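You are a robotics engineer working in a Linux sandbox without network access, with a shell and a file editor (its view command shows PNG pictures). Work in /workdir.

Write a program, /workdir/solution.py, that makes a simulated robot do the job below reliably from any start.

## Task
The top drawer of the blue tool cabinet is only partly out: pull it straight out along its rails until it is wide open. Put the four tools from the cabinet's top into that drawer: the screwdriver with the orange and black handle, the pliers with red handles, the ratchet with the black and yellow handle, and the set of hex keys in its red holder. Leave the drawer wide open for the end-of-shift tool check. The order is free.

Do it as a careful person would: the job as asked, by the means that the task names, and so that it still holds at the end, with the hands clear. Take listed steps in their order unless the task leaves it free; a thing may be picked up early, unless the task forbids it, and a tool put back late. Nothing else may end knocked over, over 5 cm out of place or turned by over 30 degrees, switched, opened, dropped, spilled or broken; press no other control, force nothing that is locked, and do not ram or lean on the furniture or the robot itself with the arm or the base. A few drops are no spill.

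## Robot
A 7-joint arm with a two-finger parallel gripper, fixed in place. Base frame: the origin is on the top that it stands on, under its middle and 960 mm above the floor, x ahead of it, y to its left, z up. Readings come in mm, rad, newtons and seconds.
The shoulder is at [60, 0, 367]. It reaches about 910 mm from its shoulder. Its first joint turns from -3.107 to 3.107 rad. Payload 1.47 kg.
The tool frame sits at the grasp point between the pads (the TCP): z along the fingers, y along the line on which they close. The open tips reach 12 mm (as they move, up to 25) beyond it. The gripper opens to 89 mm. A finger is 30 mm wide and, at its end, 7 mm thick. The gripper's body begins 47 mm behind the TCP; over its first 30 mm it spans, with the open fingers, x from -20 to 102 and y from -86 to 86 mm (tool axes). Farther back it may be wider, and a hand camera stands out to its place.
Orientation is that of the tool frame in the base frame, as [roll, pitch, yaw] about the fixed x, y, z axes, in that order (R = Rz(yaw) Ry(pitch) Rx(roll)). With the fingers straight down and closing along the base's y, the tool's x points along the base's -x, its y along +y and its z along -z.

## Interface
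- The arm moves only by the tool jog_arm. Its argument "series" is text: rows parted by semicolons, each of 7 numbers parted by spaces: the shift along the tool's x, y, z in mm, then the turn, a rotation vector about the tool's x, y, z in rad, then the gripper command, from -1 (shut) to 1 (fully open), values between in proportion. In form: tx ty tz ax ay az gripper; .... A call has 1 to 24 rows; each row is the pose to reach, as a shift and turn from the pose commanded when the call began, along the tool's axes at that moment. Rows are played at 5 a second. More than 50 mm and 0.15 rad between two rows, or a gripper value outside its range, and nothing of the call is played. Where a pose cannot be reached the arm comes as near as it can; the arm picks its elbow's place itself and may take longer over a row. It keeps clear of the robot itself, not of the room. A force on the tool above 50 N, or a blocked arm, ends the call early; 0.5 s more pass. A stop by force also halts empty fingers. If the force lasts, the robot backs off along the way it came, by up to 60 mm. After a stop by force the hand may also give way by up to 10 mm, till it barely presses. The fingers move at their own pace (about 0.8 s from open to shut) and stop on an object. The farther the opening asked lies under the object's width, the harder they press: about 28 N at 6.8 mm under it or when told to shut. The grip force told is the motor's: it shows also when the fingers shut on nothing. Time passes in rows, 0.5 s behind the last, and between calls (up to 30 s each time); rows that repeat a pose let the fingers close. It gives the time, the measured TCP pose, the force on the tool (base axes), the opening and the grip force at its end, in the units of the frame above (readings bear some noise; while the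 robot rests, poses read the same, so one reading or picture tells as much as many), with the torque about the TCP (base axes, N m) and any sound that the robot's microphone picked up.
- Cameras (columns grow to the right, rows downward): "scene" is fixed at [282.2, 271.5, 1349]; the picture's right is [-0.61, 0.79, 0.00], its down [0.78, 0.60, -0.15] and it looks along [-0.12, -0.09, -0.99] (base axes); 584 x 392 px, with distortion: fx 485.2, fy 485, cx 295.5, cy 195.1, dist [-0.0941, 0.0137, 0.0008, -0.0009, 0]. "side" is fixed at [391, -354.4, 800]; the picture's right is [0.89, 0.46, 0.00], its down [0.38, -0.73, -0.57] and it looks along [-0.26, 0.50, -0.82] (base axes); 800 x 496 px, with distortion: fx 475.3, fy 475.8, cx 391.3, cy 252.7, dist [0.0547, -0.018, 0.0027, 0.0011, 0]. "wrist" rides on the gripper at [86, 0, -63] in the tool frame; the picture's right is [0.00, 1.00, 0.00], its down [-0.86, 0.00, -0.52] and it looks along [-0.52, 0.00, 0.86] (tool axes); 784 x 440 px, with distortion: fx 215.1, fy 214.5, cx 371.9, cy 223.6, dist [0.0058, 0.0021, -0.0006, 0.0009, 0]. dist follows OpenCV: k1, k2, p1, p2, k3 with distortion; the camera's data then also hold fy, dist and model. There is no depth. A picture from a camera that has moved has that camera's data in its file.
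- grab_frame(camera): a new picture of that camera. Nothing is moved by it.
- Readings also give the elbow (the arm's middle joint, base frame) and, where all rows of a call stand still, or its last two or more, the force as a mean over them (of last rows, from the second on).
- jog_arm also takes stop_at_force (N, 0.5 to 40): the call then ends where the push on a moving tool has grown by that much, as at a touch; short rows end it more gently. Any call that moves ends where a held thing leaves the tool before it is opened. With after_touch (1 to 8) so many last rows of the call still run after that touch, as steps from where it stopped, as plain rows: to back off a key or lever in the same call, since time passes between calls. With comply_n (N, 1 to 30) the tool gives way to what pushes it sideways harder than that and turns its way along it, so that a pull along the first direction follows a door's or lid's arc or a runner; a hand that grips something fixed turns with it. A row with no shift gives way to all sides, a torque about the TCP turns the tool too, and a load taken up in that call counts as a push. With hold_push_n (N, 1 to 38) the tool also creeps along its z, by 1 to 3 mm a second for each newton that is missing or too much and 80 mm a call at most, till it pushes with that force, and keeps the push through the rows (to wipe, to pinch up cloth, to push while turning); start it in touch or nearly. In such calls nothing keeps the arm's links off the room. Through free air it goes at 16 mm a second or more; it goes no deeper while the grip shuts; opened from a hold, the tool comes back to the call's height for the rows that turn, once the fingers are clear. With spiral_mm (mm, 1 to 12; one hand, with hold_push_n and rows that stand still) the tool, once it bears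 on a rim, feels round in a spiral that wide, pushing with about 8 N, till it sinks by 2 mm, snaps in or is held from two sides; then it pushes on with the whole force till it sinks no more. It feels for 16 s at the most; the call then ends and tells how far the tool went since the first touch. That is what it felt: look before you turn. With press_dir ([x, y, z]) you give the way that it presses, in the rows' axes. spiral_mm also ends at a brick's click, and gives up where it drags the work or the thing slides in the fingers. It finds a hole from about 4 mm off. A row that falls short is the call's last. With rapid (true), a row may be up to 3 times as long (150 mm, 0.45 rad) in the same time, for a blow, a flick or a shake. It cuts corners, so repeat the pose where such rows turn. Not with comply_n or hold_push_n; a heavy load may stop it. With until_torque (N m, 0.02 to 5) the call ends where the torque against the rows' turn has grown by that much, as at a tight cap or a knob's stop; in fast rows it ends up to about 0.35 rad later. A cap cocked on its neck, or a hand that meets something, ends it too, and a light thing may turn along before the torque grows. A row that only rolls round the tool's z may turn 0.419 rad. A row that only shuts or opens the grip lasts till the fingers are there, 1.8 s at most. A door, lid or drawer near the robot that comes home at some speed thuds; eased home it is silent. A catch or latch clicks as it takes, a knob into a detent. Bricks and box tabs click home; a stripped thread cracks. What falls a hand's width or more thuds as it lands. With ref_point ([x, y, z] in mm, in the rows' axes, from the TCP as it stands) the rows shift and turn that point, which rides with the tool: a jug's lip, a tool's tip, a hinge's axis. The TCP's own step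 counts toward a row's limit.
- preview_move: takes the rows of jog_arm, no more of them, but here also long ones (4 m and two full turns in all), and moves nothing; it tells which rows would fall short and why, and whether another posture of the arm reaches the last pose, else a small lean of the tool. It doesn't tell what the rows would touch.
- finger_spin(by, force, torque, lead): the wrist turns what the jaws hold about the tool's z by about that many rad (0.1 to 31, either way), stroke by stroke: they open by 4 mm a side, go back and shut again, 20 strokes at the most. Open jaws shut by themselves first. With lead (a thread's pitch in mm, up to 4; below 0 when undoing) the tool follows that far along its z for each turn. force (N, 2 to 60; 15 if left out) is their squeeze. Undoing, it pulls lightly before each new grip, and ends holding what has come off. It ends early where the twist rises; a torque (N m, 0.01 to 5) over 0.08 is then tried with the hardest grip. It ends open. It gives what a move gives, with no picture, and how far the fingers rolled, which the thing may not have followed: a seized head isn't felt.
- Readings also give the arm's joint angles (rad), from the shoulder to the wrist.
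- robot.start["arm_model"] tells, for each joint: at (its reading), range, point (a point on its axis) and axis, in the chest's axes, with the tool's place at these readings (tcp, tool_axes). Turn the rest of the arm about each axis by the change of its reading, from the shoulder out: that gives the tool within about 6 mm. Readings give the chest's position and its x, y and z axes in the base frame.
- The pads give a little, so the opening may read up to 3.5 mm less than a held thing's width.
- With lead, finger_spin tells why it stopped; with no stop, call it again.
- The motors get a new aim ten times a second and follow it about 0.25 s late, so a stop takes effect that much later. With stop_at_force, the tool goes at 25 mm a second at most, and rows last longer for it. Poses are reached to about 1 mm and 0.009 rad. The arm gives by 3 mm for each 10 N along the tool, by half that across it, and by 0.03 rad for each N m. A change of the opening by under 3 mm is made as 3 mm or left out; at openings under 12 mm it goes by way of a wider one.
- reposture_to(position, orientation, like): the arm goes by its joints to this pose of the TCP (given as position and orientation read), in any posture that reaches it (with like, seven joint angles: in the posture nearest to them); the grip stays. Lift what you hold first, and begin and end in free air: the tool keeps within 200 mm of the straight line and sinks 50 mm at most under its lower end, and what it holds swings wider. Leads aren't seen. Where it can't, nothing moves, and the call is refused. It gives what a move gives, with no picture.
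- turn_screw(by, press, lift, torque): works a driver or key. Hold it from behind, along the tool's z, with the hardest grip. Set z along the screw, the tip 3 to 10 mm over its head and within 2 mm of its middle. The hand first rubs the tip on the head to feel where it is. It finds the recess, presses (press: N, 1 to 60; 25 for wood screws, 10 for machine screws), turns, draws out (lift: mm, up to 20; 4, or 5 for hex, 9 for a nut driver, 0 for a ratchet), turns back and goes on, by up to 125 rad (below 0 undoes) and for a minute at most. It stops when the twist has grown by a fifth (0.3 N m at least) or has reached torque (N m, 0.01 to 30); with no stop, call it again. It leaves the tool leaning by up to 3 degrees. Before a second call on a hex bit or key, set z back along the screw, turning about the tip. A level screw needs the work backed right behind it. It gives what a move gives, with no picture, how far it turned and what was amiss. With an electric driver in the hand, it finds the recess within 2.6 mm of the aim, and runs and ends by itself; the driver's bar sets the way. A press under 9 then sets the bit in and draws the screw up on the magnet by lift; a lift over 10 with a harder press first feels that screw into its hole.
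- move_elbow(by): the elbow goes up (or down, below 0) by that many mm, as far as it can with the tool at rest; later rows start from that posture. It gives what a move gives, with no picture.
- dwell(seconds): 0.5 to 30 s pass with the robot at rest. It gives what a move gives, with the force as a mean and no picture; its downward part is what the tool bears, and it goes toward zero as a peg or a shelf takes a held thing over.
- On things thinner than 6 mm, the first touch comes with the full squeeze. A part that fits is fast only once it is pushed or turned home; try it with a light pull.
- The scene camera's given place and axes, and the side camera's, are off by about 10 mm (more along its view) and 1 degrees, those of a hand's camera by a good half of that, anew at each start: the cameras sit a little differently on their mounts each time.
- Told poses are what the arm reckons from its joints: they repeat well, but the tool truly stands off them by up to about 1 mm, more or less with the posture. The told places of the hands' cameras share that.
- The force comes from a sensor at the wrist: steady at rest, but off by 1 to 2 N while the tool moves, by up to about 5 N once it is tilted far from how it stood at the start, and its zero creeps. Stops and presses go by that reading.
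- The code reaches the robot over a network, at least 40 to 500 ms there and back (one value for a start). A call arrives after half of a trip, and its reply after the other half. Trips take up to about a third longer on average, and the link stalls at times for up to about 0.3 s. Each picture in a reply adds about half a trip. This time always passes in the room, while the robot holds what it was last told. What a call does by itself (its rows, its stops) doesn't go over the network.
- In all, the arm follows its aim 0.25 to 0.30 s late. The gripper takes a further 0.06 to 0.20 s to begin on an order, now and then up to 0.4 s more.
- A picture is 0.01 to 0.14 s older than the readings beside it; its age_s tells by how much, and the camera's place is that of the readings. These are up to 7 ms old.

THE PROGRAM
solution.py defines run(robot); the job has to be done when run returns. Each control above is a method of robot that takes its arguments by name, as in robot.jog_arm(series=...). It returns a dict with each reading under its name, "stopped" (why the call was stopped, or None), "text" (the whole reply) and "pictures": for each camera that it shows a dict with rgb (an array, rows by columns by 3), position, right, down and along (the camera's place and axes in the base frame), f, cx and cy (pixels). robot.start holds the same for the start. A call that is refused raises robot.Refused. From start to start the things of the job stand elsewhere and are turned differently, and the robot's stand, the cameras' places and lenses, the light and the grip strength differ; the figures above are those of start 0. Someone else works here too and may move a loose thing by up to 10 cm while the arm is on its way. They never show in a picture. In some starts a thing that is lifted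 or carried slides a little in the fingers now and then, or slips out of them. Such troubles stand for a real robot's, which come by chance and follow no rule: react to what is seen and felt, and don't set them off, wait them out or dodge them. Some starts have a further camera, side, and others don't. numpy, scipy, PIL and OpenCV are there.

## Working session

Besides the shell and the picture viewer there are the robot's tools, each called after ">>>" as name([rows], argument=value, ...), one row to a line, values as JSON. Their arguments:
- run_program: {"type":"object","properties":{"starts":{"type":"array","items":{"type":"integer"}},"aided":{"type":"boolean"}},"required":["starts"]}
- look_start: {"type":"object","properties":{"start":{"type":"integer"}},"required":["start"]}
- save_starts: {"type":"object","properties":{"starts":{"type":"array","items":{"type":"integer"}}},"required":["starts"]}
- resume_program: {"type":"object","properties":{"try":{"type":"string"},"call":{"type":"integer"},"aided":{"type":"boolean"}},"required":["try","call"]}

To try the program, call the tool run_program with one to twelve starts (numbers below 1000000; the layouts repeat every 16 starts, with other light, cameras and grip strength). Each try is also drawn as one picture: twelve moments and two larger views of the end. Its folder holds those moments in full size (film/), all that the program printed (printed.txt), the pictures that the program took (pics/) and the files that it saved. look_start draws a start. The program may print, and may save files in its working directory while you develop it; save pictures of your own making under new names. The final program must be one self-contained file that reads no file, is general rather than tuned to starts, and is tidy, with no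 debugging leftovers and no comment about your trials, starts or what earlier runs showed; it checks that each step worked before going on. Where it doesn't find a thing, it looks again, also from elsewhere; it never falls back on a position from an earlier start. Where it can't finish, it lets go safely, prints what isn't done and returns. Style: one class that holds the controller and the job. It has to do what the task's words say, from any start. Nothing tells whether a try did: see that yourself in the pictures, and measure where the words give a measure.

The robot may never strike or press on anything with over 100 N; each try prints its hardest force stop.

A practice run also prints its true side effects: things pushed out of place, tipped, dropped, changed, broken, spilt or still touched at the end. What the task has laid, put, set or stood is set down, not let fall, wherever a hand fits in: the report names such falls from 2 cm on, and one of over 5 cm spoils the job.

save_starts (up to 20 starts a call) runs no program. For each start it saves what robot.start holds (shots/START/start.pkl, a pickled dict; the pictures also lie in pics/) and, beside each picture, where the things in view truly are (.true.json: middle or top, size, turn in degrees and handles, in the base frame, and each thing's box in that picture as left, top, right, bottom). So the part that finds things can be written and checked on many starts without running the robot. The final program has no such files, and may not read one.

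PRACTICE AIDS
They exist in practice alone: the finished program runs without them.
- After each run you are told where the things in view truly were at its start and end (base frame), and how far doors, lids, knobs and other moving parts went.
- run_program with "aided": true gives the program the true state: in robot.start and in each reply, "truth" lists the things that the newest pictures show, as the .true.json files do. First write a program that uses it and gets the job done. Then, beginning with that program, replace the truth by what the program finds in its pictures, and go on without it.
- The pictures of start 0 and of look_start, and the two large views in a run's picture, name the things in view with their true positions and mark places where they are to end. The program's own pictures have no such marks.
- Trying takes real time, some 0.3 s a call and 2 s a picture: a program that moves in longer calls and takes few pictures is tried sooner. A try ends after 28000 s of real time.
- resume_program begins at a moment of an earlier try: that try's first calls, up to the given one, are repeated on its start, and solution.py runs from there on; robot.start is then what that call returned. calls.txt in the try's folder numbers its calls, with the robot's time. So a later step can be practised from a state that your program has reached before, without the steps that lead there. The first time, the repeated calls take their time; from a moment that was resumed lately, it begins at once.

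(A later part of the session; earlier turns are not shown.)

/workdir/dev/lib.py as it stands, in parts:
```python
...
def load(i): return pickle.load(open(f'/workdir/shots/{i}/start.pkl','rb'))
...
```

>>> run_program(starts=[14,11,8], aided=true)

```text
start 14: the program ran to its end; ended at 395 s after 187 calls; force stops 0; side effects: none; picture: runs/021_start14/film.png
truly, at the start (base frame, mm): top tool cabinet drawer middle [218.0, -64.0, -88.0], slid to 130.0 (shut 0.0, open 375.0); cross screwdriver middle [318.0, -318.0, 15.0], turned 45.0 degrees; pliers middle [244.0, -177.0, 8.0], turned 161.0 degrees; ratchet middle [41.0, -252.0, 16.0], turned -146.0 degrees; hex key set middle [45.0, -405.0, 14.0], turned 137.0 degrees
truly, at the end (base frame, mm): top tool cabinet drawer middle [392.0, 109.0, -88.0], slid to 375.0 (shut 0.0, open 375.0); cross screwdriver middle [508.0, 40.0, -93.0], turned 136.0 degrees; top tool cabinet drawer inside top [328.0, 45.0, -108.0], turned 135.0 degrees; pliers middle [312.0, 149.0, -100.0], turned 135.0 degrees; ratchet middle [458.0, -9.0, -92.0], turned -45.0 degrees; hex key set middle [356.0, 192.0, -94.0], turned 135.0 degrees
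truly, parts that move: top tool cabinet drawer slides from 0 (shut) to 375 (open) mm: 130 at the start, 128.7 to 375 on the way, 375 at the end
CAB [219.2 -65.4] -44.86 mount [0.3 0.9 8.9] [0.07 0.46 0.11]
Looking again: a move ended early (stopped in row 11: the held thing left the tool; the commanded pose is now the measured one).
Looking again: a move ended early (stopped in row 1: the held thing left the tool; the commanded pose is now the measured one).
Looking again: a move ended early (stopped in row 4: the held thing left the tool; the commanded pose is now the measured one).
All four tools lie in the wide open drawer.
cpu 77.3

start 11: the program ran to its end; ended at 510 s after 241 calls; force stops 0; side effects: none; picture: runs/021_start11/film.png
truly, at the start (base frame, mm): top tool cabinet drawer middle [324.0, 42.0, -88.0], slid to 130.0 (shut 0.0, open 375.0); cross screwdriver middle [424.0, -212.0, 15.0], turned 45.0 degrees; pliers middle [230.0, 29.0, 8.0], turned 134.0 degrees; ratchet middle [200.0, -206.0, 16.0], turned -29.0 degrees; hex key set middle [172.0, -370.0, 14.0], turned 87.0 degrees
truly, at the end (base frame, mm): top tool cabinet drawer middle [498.0, 215.0, -88.0], slid to 375.0 (shut 0.0, open 375.0); cross screwdriver middle [618.0, 145.0, -93.0], turned 134.0 degrees; top tool cabinet drawer inside top [434.0, 151.0, -108.0], turned 135.0 degrees; pliers middle [175.0, 95.0, 8.0], turned 167.0 degrees; ratchet middle [466.0, 300.0, -92.0], turned -45.0 degrees; hex key set middle [574.0, 91.0, -94.0], turned 134.0 degrees
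truly, parts that move: top tool cabinet drawer slides from 0 (shut) to 375 (open) mm: 130 at the start, 130 to 375 on the way, 375 at the end
CAB [328.   44.2] -45.52 mount [-1.   2.4 11.8] [ 0.03 -0.02  0.  ]
Looking again: the pliers no longer lay where last seen.
slide ratchet True
Looking again: a move ended early (stopped in row 12: the held thing left the tool; the commanded pose is now the measured one).
Looking again: a move ended early (stopped in row 7: the held thing left the tool; the commanded pose is now the measured one).
Not done: the pliers didn't show in the drawer.
cpu 101.6

start 8: the program ran to its end; ended at 294 s after 151 calls; force stops 0; side effects: none; picture: runs/021_start8/film.png
truly, at the start (base frame, mm): top tool cabinet drawer middle [200.0, 209.0, -88.0], slid to 130.0 (shut 0.0, open 375.0); cross screwdriver middle [450.0, 100.0, 15.0], turned 90.0 degrees; pliers middle [331.0, 16.0, 8.0], turned -179.0 degrees; ratchet middle [510.0, -69.0, 16.0], turned 91.0 degrees; hex key set middle [199.0, -74.0, 14.0], turned 50.0 degrees
truly, at the end (base frame, mm): top tool cabinet drawer middle [200.0, 454.0, -88.0], slid to 375.0 (shut 0.0, open 375.0); cross screwdriver middle [332.0, 489.0, -93.0], turned 0.0 degrees; top tool cabinet drawer inside top [200.0, 364.0, -108.0], turned 180.0 degrees; pliers middle [332.0, 427.0, -100.0], turned -179.0 degrees; ratchet middle [111.0, 487.0, -92.0], turned -179.0 degrees; hex key set middle [111.0, 417.0, -94.0], turned 0.0 degrees
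truly, parts that move: top tool cabinet drawer slides from 0 (shut) to 375 (open) mm: 130 at the start, 130 to 375 on the way, 375 at the end
CAB [197.5 207.9] 0.39 mount [  6.6   4.4 -11. ] [0.05 0.29 0.06]
slide hex keys True
Looking again: a move ended early (stopped in row 16: the held thing left the tool; the commanded pose is now the measured one).
All four tools lie in the wide open drawer.
cpu 49.1
```

View /workdir/runs/021_start11/film.png

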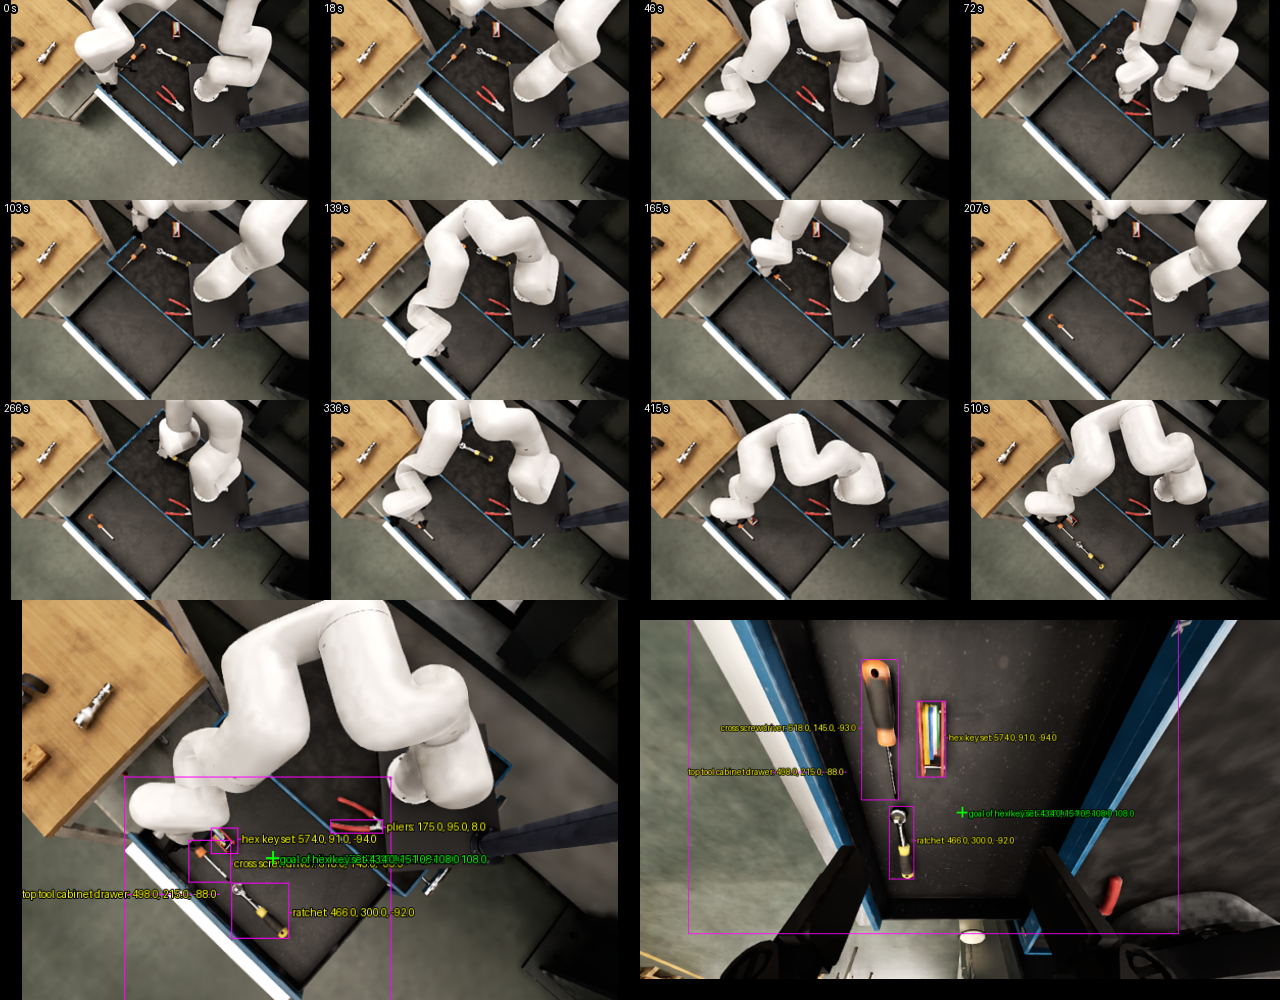

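```bash
cd /workdir && cut -c1-190 runs/021_start11/log.txt | sed -n 18,130p
```

```text
  20 jog_ t50 [ 323 -260  220] q [-0.9 -0.2  0.1  2.6  0.   0.8 -0. ] F [-0.4 -0.4  0. ] w 88.8 
  21 see screwdriver 0.67 [ 424. -213.    0.] 43 err -1.0 -0.9 -1.5 truez 15.0 tilt 1
  21 see ratchet 0.75 [ 201. -205.    0.] -31 err 0.6 1.7 -1.5 truez 16.0 tilt 0
  21 see pliers 0.89 [227.  29.   0.] 132 err 2.2 -5.6 -1.5 truez 8.0 tilt 1
  21 see hex keys 0.80 [ 168. -367.    0.] 86 err 2.3 4.6 -0.5 truez 14.0 tilt 0
STOW pliers
  grasp pliers [-2.5  0.  26. ] [-0.    0.17  3.14] open 77 twist -0.99 
  23 jog_ t59 [327  44 123] q [-0.5 -0.1  0.6  2.9  0.4  0.5  0.6] F [-0.1  0.1 -0.5] w 88.8 
  24 repo t61 [327  44 124] q [-0.2 -0.1  0.3  2.9  0.3  0.5  0.6] F [0.  0.  0.2] w 88.8 
  25 see pliers 0.80 [222.  26.   0.] 134 err 3.3 -0.6 0.5 truez 8.0 tilt 1
  grasp pliers [-2.5  0.  26. ] [0.   0.17 3.14] open 77 twist -0.94 
  27 jog_ t64 [327  44 124] q [-0.2 -0.1  0.3  2.9  0.3  0.5  0.6] F [-0.2 -0.2  0.2] w 78.0 mean force: [-0.16, -0.18, 0.18]
  28 jog_ t67 [224  25  71] q [ 1.2 -0.4 -1.7  3.1 -1.2  0.4  1.5] F [-0.4  0.1  0.3] w 78.0 
  29 jog_ t70 [224  24  26] q [ 1.8 -0.6 -2.3  2.9 -1.7  0.4  1.9] F [-0.3  0.   0. ] w 78.0 
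  30 see pliers 0.09 [218.  48.   0.] 140 err -52.1 28.0 -26.5 truez 8.0 tilt 1
Looking again: the pliers no longer lay where last seen.
  31 jog_ t72 [225  23  71] q [ 1.2 -0.3 -1.7  3.1 -1.1  0.3  1.4] F [-0.1 -0.2 -0.1] w 78.0 
  32 jog_ t74 [327  39 120] q [ 1.4 -0.5 -1.5  2.8 -0.8  0.6  1.4] F [-0.2  0.   0. ] w 78.0 
  33 jog_ t77 [ 324 -260  220] q [ 0.6 -0.8 -1.3  2.5 -0.9  1.1  0.7] F [-0.1 -0.1 -0.1] w 88.8 
  34 move t78 [ 325 -260  220] q [ 0.1 -0.3 -0.9  2.5 -0.3  0.8  0.3] F [ 0.1 -0.4 -0.1] w 88.8 out of reach, approached as far as the arm can: row 1
  35 repo t80 [ 325 -260  220] q [-0.8 -0.2 -0.   2.6 -0.   0.7  0. ] F [-0.1 -0.2  0.3] w 88.8 
  36 see screwdriver 0.69 [ 423. -214.    0.] 43 err -2.0 -0.9 -1.5 truez 15.0 tilt 1
  36 see ratchet 0.71 [ 202. -205.    0.] -31 err 1.6 1.6 -1.5 truez 16.0 tilt 0
  36 see pliers 0.58 [ 165. -333.    0.] 84 err -86.5 411.6 -82.5 truez 8.0 tilt 1
  36 see hex keys 0.80 [ 168. -367.    0.] 86 err 2.3 4.6 -0.5 truez 14.0 tilt 0
  37 jog_ t88 [ 368 -196  200] q [-0.6 -0.1  0.   2.6 -0.   0.7 -0.8] F [ 0.  -0.1  0. ] w 88.8 
  38 see pliers 0.48 [ 163. -333.    0.] 81 err -84.9 412.0 -85.5 truez 8.0 tilt 1
  39 jog_ t93 [548  92 132] q [-0.   0.4  0.2  2.1 -0.1  0.6  1.1] F [ 0.1  0.  -0.1] w 88.8 
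  40 see pliers 0.00 [ 723.   92. -108.] -142 err -535.0 -128.3 51.5 truez 8.0 tilt 1
  41 jog_ t98 [562  91 120] q [-0.3  0.5  0.5  2.1 -0.4  0.6 -0.1] F [ 0.  -0.2  0.2] w 88.8 
  42 see pliers 0.10 [ 449.  436. -108.] 8 err -190.3 -402.3 -158.5 truez 8.0 tilt 1
  43 jog_ t103 [ 326 -260  220] q [-0.8 -0.2  0.1  2.6  0.   0.8  0. ] F [-0.1 -0.3 -0.3] w 88.8 
  44 see pliers 0.59 [ 164. -332.    0.] 85 err -85.5 411.0 -81.5 truez 8.0 tilt 1
  45 jog_ t107 [ 368 -196  199] q [-0.7 -0.1  0.1  2.6  0.   0.7 -0.8] F [ 0.1 -0.3  0.1] w 88.8 
  46 see pliers 0.48 [ 163. -334.    0.] 82 err -84.9 413.0 -84.5 truez 8.0 tilt 1
  47 jog_ t114 [ 226 -323  200] q [-1.1 -0.1  0.   2.6  0.   0.7  0.9] F [-0.2 -0.1 -0.1] w 88.8 
  48 see pliers 0.39 [ 167. -403.    0.] -94 err -104.7 479.3 99.5 truez 8.0 tilt 1
  49 jog_ t119 [ 347 -119  139] q [-0.6 -0.1  0.3  2.8  0.1  0.4  0.2] F [ 0.  -0.4  0. ] w 88.8 
  50 see pliers 0.41 [ 162. -333.    0.] 76 err -84.0 411.9 -90.5 truez 8.0 tilt 1
  51 jog_ t124 [ 170 -294  141] q [-1.  -0.1 -0.2  2.8 -0.   0.4 -0.2] F [ 0.  -0.1 -0.1] w 88.8 
  52 see pliers 0.44 [ 170. -333.    0.] 85 err -91.9 410.4 -81.5 truez 8.0 tilt 1
  53 jog_ t130 [549  91 128] q [-0.3  0.5  0.5  2.1 -0.3  0.6  1.2] F [-0.1  0.   0.5] w 88.8 
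  54 see pliers 0.00 [ 723.   92. -108.] -142 err -535.0 -128.3 51.5 truez 8.0 tilt 1
  55 jog_ t135 [561  92 120] q [-0.5  0.6  0.7  2.1 -0.6  0.7  0.1] F [-0.1 -0.1 -0.1] w 88.8 
  56 see pliers 0.10 [ 446.  440. -108.] 8 err -186.6 -405.1 -158.5 truez 8.0 tilt 1
  57 jog_ t139 [485 227 119] q [-0.3  0.6  0.8  2.2 -0.6  0.7  0.1] F [-0.2 -0.1 -0.4] w 88.8 
  58 see pliers 0.11 [ 460.  431. -108.] -32 err -202.2 -399.2 161.5 truez 8.0 tilt 1
  59 jog_ t145 [497   0 130] q [-0.3  0.3  0.3  2.4 -0.2  0.5  1.7] F [-0.2 -0.5 -0.2] w 88.8 
  60 see pliers 0.22 [ 164.  169. -108.] -44 err 27.4 -77.8 149.5 truez 8.0 tilt 1
STOW screwdriver
  grasp screwdriver [-42.  -0.  26.] [0.   0.   3.14] open 59 twist -1.75 
  62 jog_ t150 [ 393 -243  127] q [-0.7  0.2  0.1  2.5 -0.   0.5  1.8] F [ 0.2  0.1 -0.2] w 88.8 
  63 see screwdriver 0.52 [ 422. -214.    0.] 43 err -2.9 0.1 -1.5 truez 15.0 tilt 1
  grasp screwdriver [-42.   0.  26.] [0.   0.   3.14] open 59 twist -1.75 
  65 jog_ t153 [ 394 -243  127] q [-0.7  0.2  0.1  2.5 -0.   0.5  1.8] F [-0.2 -0.1 -0.2] w 58.8 mean force: [-0.1, -0.09, -0.15]
  66 jog_ t154 [ 392 -243   70] q [-0.7  0.4  0.   2.4 -0.   0.3  1.8] F [-0.1 -0.4 -0.3] w 58.8 
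  67 jog_ t157 [ 391 -243   26] q [-0.7  0.5  0.   2.4 -0.   0.2  1.8] F [-0.3 -0.2  0.2] w 58.8 
  68 see screwdriver 0.41 [ 419. -217.    0.] 43 err -6.9 0.2 -1.5 truez 15.0 tilt 1
  69 jog_ t160 [ 391 -243   26] q [-0.7  0.5  0.   2.4 -0.   0.2  1.8] F [-0.2 -0.4  0. ] w 33.3 mean force: [-0.25, -0.23, 0.14]
  71 jog_ t162 [ 391 -242   71] q [-0.7  0.4  0.1  2.5 -0.   0.3  1.8] F [-0.2 -0.3 -0.9] w 33.3 
  72 jog_ t165 [ 417 -117   71] q [-0.8  0.3  0.4  2.6 -0.4  0.3  0.8] F [-0.2 -0.4 -1. ] w 32.7 
  73 jog_ t170 [650 112 -37] q [-0.1  1.1  0.3  1.5 -0.5  0.6  1.3] F [-0.1 -0.4 -0.9] w 32.7 
  74 jog_ t173 [650 112 -82] q [-0.   1.2  0.3  1.4 -0.5  0.6  1.3] F [-0.7 -0.4  0.6] w 32.7 stopped in row 7: TOUCH
  75 jog_ t175 [650 112 -82] q [-0.   1.2  0.3  1.4 -0.5  0.6  1.3] F [-0.3 -0.3 -0.1] w 50.7 mean force: [-0.34, -0.28, 0.05]
  76 jog_ t176 [649 112 -37] q [-0.1  1.1  0.3  1.5 -0.4  0.6  1.3] F [ 0.1 -0.2  0. ] w 50.7 
  77 jog_ t178 [649 112  48] q [-0.1  0.9  0.3  1.6 -0.4  0.7  1.2] F [-0.1 -0.2  0. ] w 88.8 
  78 see screwdriver 0.50 [ 690.   70. -108.] -46 err -103.7 0.1 -179.5 truez -93.0 tilt 0
  79 jog_ t181 [649 112 119] q [-0.1  0.7  0.4  1.7 -0.4  0.8  1.2] F [-0.1  0.  -0.4] w 88.8 
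  80 jog_ t184 [ 327 -261  221] q [-0.9 -0.2  0.1  2.5  0.   0.7 -0. ] F [ 0.2 -0.3 -0.2] w 88.8 
  81 see ratchet 0.77 [ 201. -205.    0.] -31 err 0.6 1.7 -1.5 truez 16.0 tilt 0
  81 see pliers 0.59 [ 165. -333.    0.] 84 err -86.5 410.9 -82.5 truez 8.0 tilt 1
  81 see hex keys 0.79 [ 168. -366.    0.] 86 err 3.3 4.5 -0.5 truez 14.0 tilt 0
  82 jog_ t191 [ 369 -195  199] q [-0.7 -0.1  0.1  2.6  0.   0.7 -0.8] F [-0.2 -0.1  0.2] w 88.8 
  83 see pliers 0.48 [ 163. -334.    0.] 83 err -84.5 412.8 -83.5 truez 8.0 tilt 1
  84 jog_ t196 [548  92 129] q [-0.2  0.4  0.4  2.1 -0.3  0.6  1.2] F [ 0.1 -0.3  0. ] w 88.8 
  85 see screwdriver 0.67 [ 618.  143. -108.] 134 err -1.7 1.0 0.5 truez -93.0 tilt 0
  85 see pliers 0.02 [ 650.   14. -108.] 43 err -481.3 -35.8 -123.5 truez 8.0 tilt 1
  86 jog_ t202 [562  91 120] q [-0.4  0.6  0.6  2.1 -0.5  0.7  0. ] F [-0.2 -0.2  0. ] w 88.8 
  87 see pliers 0.10 [ 449.  435. -108.] 8 err -190.8 -401.5 -158.5 truez 8.0 tilt 1
  88 jog_ t207 [ 326 -261  220] q [-1.1 -0.2  0.4  2.5  0.1  0.8 -0.1] F [ 0.1 -0.3  0.3] w 88.8 
  89 repo t209 [ 326 -261  220] q [-0.8 -0.2 -0.   2.5  0.   0.8  0. ] F [-0.2 -0.2  0.1] w 88.8 
  90 see pliers 0.58 [ 164. -332.    0.] 85 err -85.5 411.0 -81.5 truez 8.0 tilt 1
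  91 jog_ t213 [ 368 -197  200] q [-0.6 -0.1  0.   2.6  0.   0.7 -0.8] F [ 0.1 -0.4 -0.2] w 88.8 
  92 see pliers 0.48 [ 162. -335.    0.] 84 err -83.7 413.9 -82.5 truez 8.0 tilt 1
  93 jog_ t220 [ 225 -322  200] q [-1.  -0.1 -0.1  2.6 -0.   0.7  0.9] F [ 0.  -0.6 -0.1] w 88.8 
  94 see pliers 0.39 [ 168. -402.    0.] -94 err -105.5 478.2 99.5 truez 8.0 tilt 1
  95 jog_ t225 [ 347 -118  141] q [-0.5 -0.1  0.1  2.8  0.   0.4  0.2] F [ 0.  -0.2 -0.2] w 88.8 
  96 see pliers 0.43 [227.  48.   0.] -35 err -61.1 26.2 158.5 truez 8.0 tilt 1
  97 jog_ t230 [ 170 -293  139] q [-0.9 -0.1 -0.3  2.8 -0.1  0.4 -0.2] F [ 0.1 -0.4  0.2] w 88.8 
  98 see pliers 0.45 [ 170. -334.    0.] 84 err -92.0 411.4 -82.5 truez 8.0 tilt 1
  99 jog_ t236 [550  90 127] q [-0.2  0.4  0.3  2.1 -0.2  0.6  1.2] F [-0.5 -0.1  0. ] w 88.8 
  100 see screwdriver 0.67 [ 619.  144. -108.] 134 err -1.7 -0.0 0.5 truez -93.0 tilt 0
  100 see pliers 0.00 [ 704.   83. -108.] -132 err -518.6 -115.5 61.5 truez 8.0 tilt 1
  101 jog_ t242 [562  92 120] q [-0.4  0.5  0.6  2.1 -0.5  0.7 -0. ] F [-0.1 -0.2  0. ] w 88.8 
  102 see pliers 0.10 [ 448.  438. -108.] 8 err -189.2 -403.5 -158.5 truez 8.0 tilt 1
  103 jog_ t245 [486 226 120] q [-0.2  0.5  0.7  2.2 -0.5  0.6  0.1] F [-0.2 -0.4  0.1] w 88.8 
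  104 see pliers 0.12 [ 763.  121. -108.] -32 err -567.5 -165.6 161.5 truez 8.0 tilt 1
  105 jog_ t252 [498   0 130] q [-0.2  0.3  0.2  2.4 -0.1  0.5  1.7] F [-0.1 -0.2  0. ] w 88.8 
  106 see pliers 0.22 [ 103.  226. -108.] 130 err 99.5 -119.0 -36.5 truez 8.0 tilt 1
STOW ratchet
  grasp ratchet [37.  -0.  26.3] [-0.  0.  0.] open 40 twist 0.38 
  108 jog_ t257 [ 234 -224  127] q [-0.7 -0.1 -0.2  2.9 -0.1  0.4 -0.3] F [-0.2 -0.1  0. ] w 88.8 
  109 see ratchet 0.78 [ 200. -205.    0.] -31 err -0.4 0.7 -1.5 truez 16.0 tilt 0
  grasp ratchet [37.  -0.  26.3] [-0.  0.  0.] open 40 twist 0.38 
  111 jog_ t260 [ 234 -224  127] q [-0.7 -0.1 -0.2  2.9 -0.1  0.4 -0.3] F [ 0.  -0.2  0. ] w 39.9 mean force: [-0.16, -0.31, 0.01]
  112 jog_ t261 [ 232 -225   72] q [-0.7  0.1 -0.1  2.9  0.2  0.1 -0.5] F [ 0.1 -0.4  0.1] w 39.9 
  113 jog_ t264 [ 232 -223   26] q [-0.9  0.4  0.1  2.8  0.3 -0.1 -0.6] F [-0.1 -0.4  0.3] w 39.9 
  114 see ratchet 0.55 [ 202. -206.    0.] -30 err 1.6 0.6 -0.5 truez 16.0 tilt 0
  115 jog_ t266 [ 232 -223   26] q [-0.9  0.4  0.1  2.8  0.3 -0.1 -0.6] F [ 0.2 -0.4  0.3] w 15.6 mean force: [-0.2, -0.2, 0.9]
slide ratchet True
  117 jog_ t268 [ 232 -223   28] q [-0.9  0.4  0.   2.8  0.3 -0.1 -0.6] F [-0.2 -0.2 -2.2] w 15.6 
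  118 jog_ t273 [ 325 -261   30] q [-0.6  0.5 -0.1  2.6  0.3  0.1 -0.5] F [-0.3 -0.3 -2.1] w 15.6 
  119 jog_ t274 [ 324 -261   27] q [-0.6  0.5 -0.1  2.6  0.3  0.1 -0.5] F [-0.4 -0.4 -2.3] w 15.6 
```

```bash
cd /workdir && cat > dev/show.py <<'E'
import pickle,sys,cv2,numpy as np
D=pickle.load(open(sys.argv[1]+'/data.pkl','rb')); ns=list(map(int,sys.argv[2:]))
ims=[]
for n in ns:
    d=[d for d in D if d['n']==n][0]; im=cv2.cvtColor(np.ascontiguousarray(d['picture']['rgb']),cv2.COLOR_RGB2BGR)
    cv2.putText(im,str(n),(10,30),0,1,(0,255,0),2); ims.append(im)
if len(ims)%2: ims.append(ims[0]*0)
cv2.imwrite('/tmp/show.png',np.vstack([np.hstack(ims[i:i+2]) for i in range(0,len(ims),2)]))
E
python3 dev/show.py runs/021_start11 36 38 50 42 78 63
```

```text
(no output)
```

View /tmp/show.png

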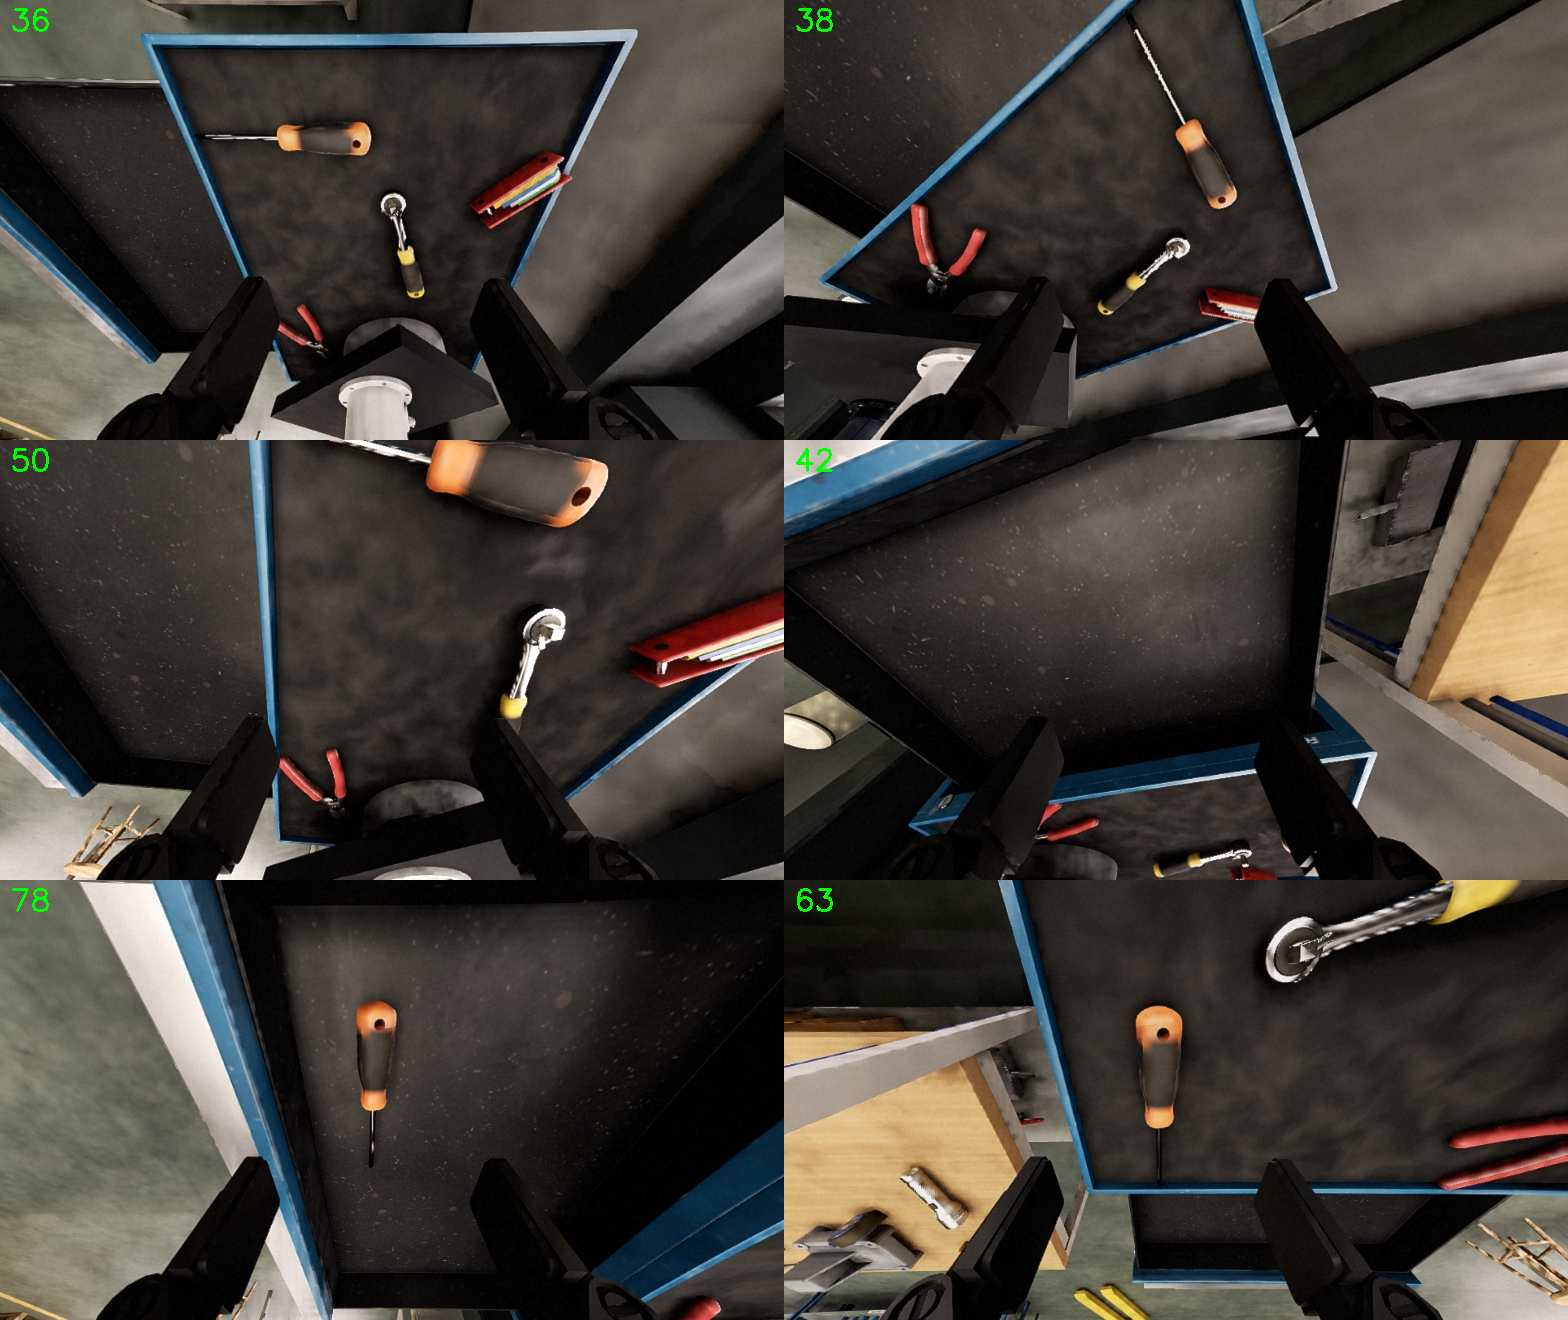

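```bash
cd /workdir && cat dev/ev.py dev/data.py; ls -la runs/*/data.pkl | awk '{print $5/1e6, $9}' | tail -40; df -h /workdir | tail -1
```

```text
from data import *
import multiprocessing as mp, time
cv2.setNumThreads(1)
D=alldata(sys.argv[1] if len(sys.argv)>1 else '/workdir/runs/011*/data.pkl')
SH={s.name:s for s in M.SHAPES}
items=[];seen=set()
for d in D:
    key=(d['run'],d['name'],tuple((d['camera'][:3,3]/15).round()),tuple((trueplace(d)[:3,3]/10).round()))
    if key not in seen: seen.add(key); items.append(d)
def go(i):
    d=items[i]; T=trueplace(d); sh=SH[d['name']]
    c=(M.inverse(T)@d['camera'])[:3,3]
    if d['half'][0]<=130:
        s=M.refine(d['picture'],d['camera'],sh,d['frame']); kind='grasp' if d['hand'][2,3]-T[2,3]<50 else 'hover'
        if M.distance(T,d['frame'])>20: kind='moved'
    else:
        s=M.find_tool(d['picture'],d['camera'],sh,d['frame'],d['half']); kind='search' if abs(T[2,3]-d['frame'][2,3])<50 else 'absent'
    E=M.inverse(T)@s.place
    return d['name'],kind,d['run'],d['n'],s.score,E[0,3],E[1,3],np.degrees(M.heading(E)),c
t=time.time()
with mp.Pool(2) as p: R=p.map(go,range(len(items)))
print(len(R),time.time()-t)
np.set_printoptions(suppress=True,precision=2,linewidth=200)
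for name in SH:
    for kind in 'search','hover','grasp','moved','absent':
        r=[x for x in R if x[0]==name and x[1]==kind]
        if not r: continue
        a=np.array([x[4:8] for x in r]); ok=np.hypot(a[:,1],a[:,2])<20
        if kind in('moved','absent'): print(name,kind,len(r),'max',np.sort(a[:,0])[-4:]); continue
        print(name,kind,len(r),'low',np.sort(a[ok,0])[:4],'med',np.median(a[ok,0]).round(2),'err mean',a[ok,1:].mean(0),'max',np.abs(a[ok,1:]).max(0),'wrong',[(x[2][-6:],x[3],round(x[4],2)) for x,o in zip(r,ok) if not o])
import sys; sys.path.insert(0,'/workdir/dev')
from lib import *
import main as M, glob, pickle
NAMES = {"screwdriver": "cross screwdriver", "hex keys": "hex key set", "pliers": "pliers", "ratchet": "ratchet"}
def alldata(pat='/workdir/runs/*/data.pkl'):
    out=[]
    for f in sorted(glob.glob(pat)):
        for d in pickle.load(open(f,'rb')):
            d['run']=f.split('/')[-2]; out.append(d)
    return out
def trueplace(d,name=None):
    name=name or d['name']
    t=d['truth'].get(NAMES[name])
    if t is None: return None
    z=-108 if t['centre'][2]<-50 else 0
    return M.flat(t['centre'][0],t['centre'][1],z,np.radians(t['yaw']))@M.flat(0,8 if name=='pliers' else 0)
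26.9736 runs/011_start1/data.pkl
34.2339 runs/011_start2/data.pkl
18.6745 runs/011_start4/data.pkl
34.2309 runs/011_start5/data.pkl
34.2217 runs/011_start6/data.pkl
35.2587 runs/011_start7/data.pkl
19.7031 runs/011_start8/data.pkl
31.1097 runs/011_start9/data.pkl
17.6372 runs/013_start1/data.pkl
27.9991 runs/013_start10/data.pkl
34.2357 runs/013_start2/data.pkl
17.6334 runs/013_start5/data.pkl
17.6299 runs/013_start6/data.pkl
20.7409 runs/013_start7/data.pkl
45.6254 runs/013_start8/data.pkl
20.7406 runs/013_start9/data.pkl
71.5491 runs/014_start11/data.pkl
23.8594 runs/014_start12/data.pkl
25.9316 runs/014_start13/data.pkl
51.8487 runs/014_start14/data.pkl
25.9259 runs/014_start15/data.pkl
68.4356 runs/021_start11/data.pkl
37.3323 runs/021_start14/data.pkl
24.8883 runs/021_start8/data.pkl
/dev/vda        252G  3.1G   79G   4% /
```

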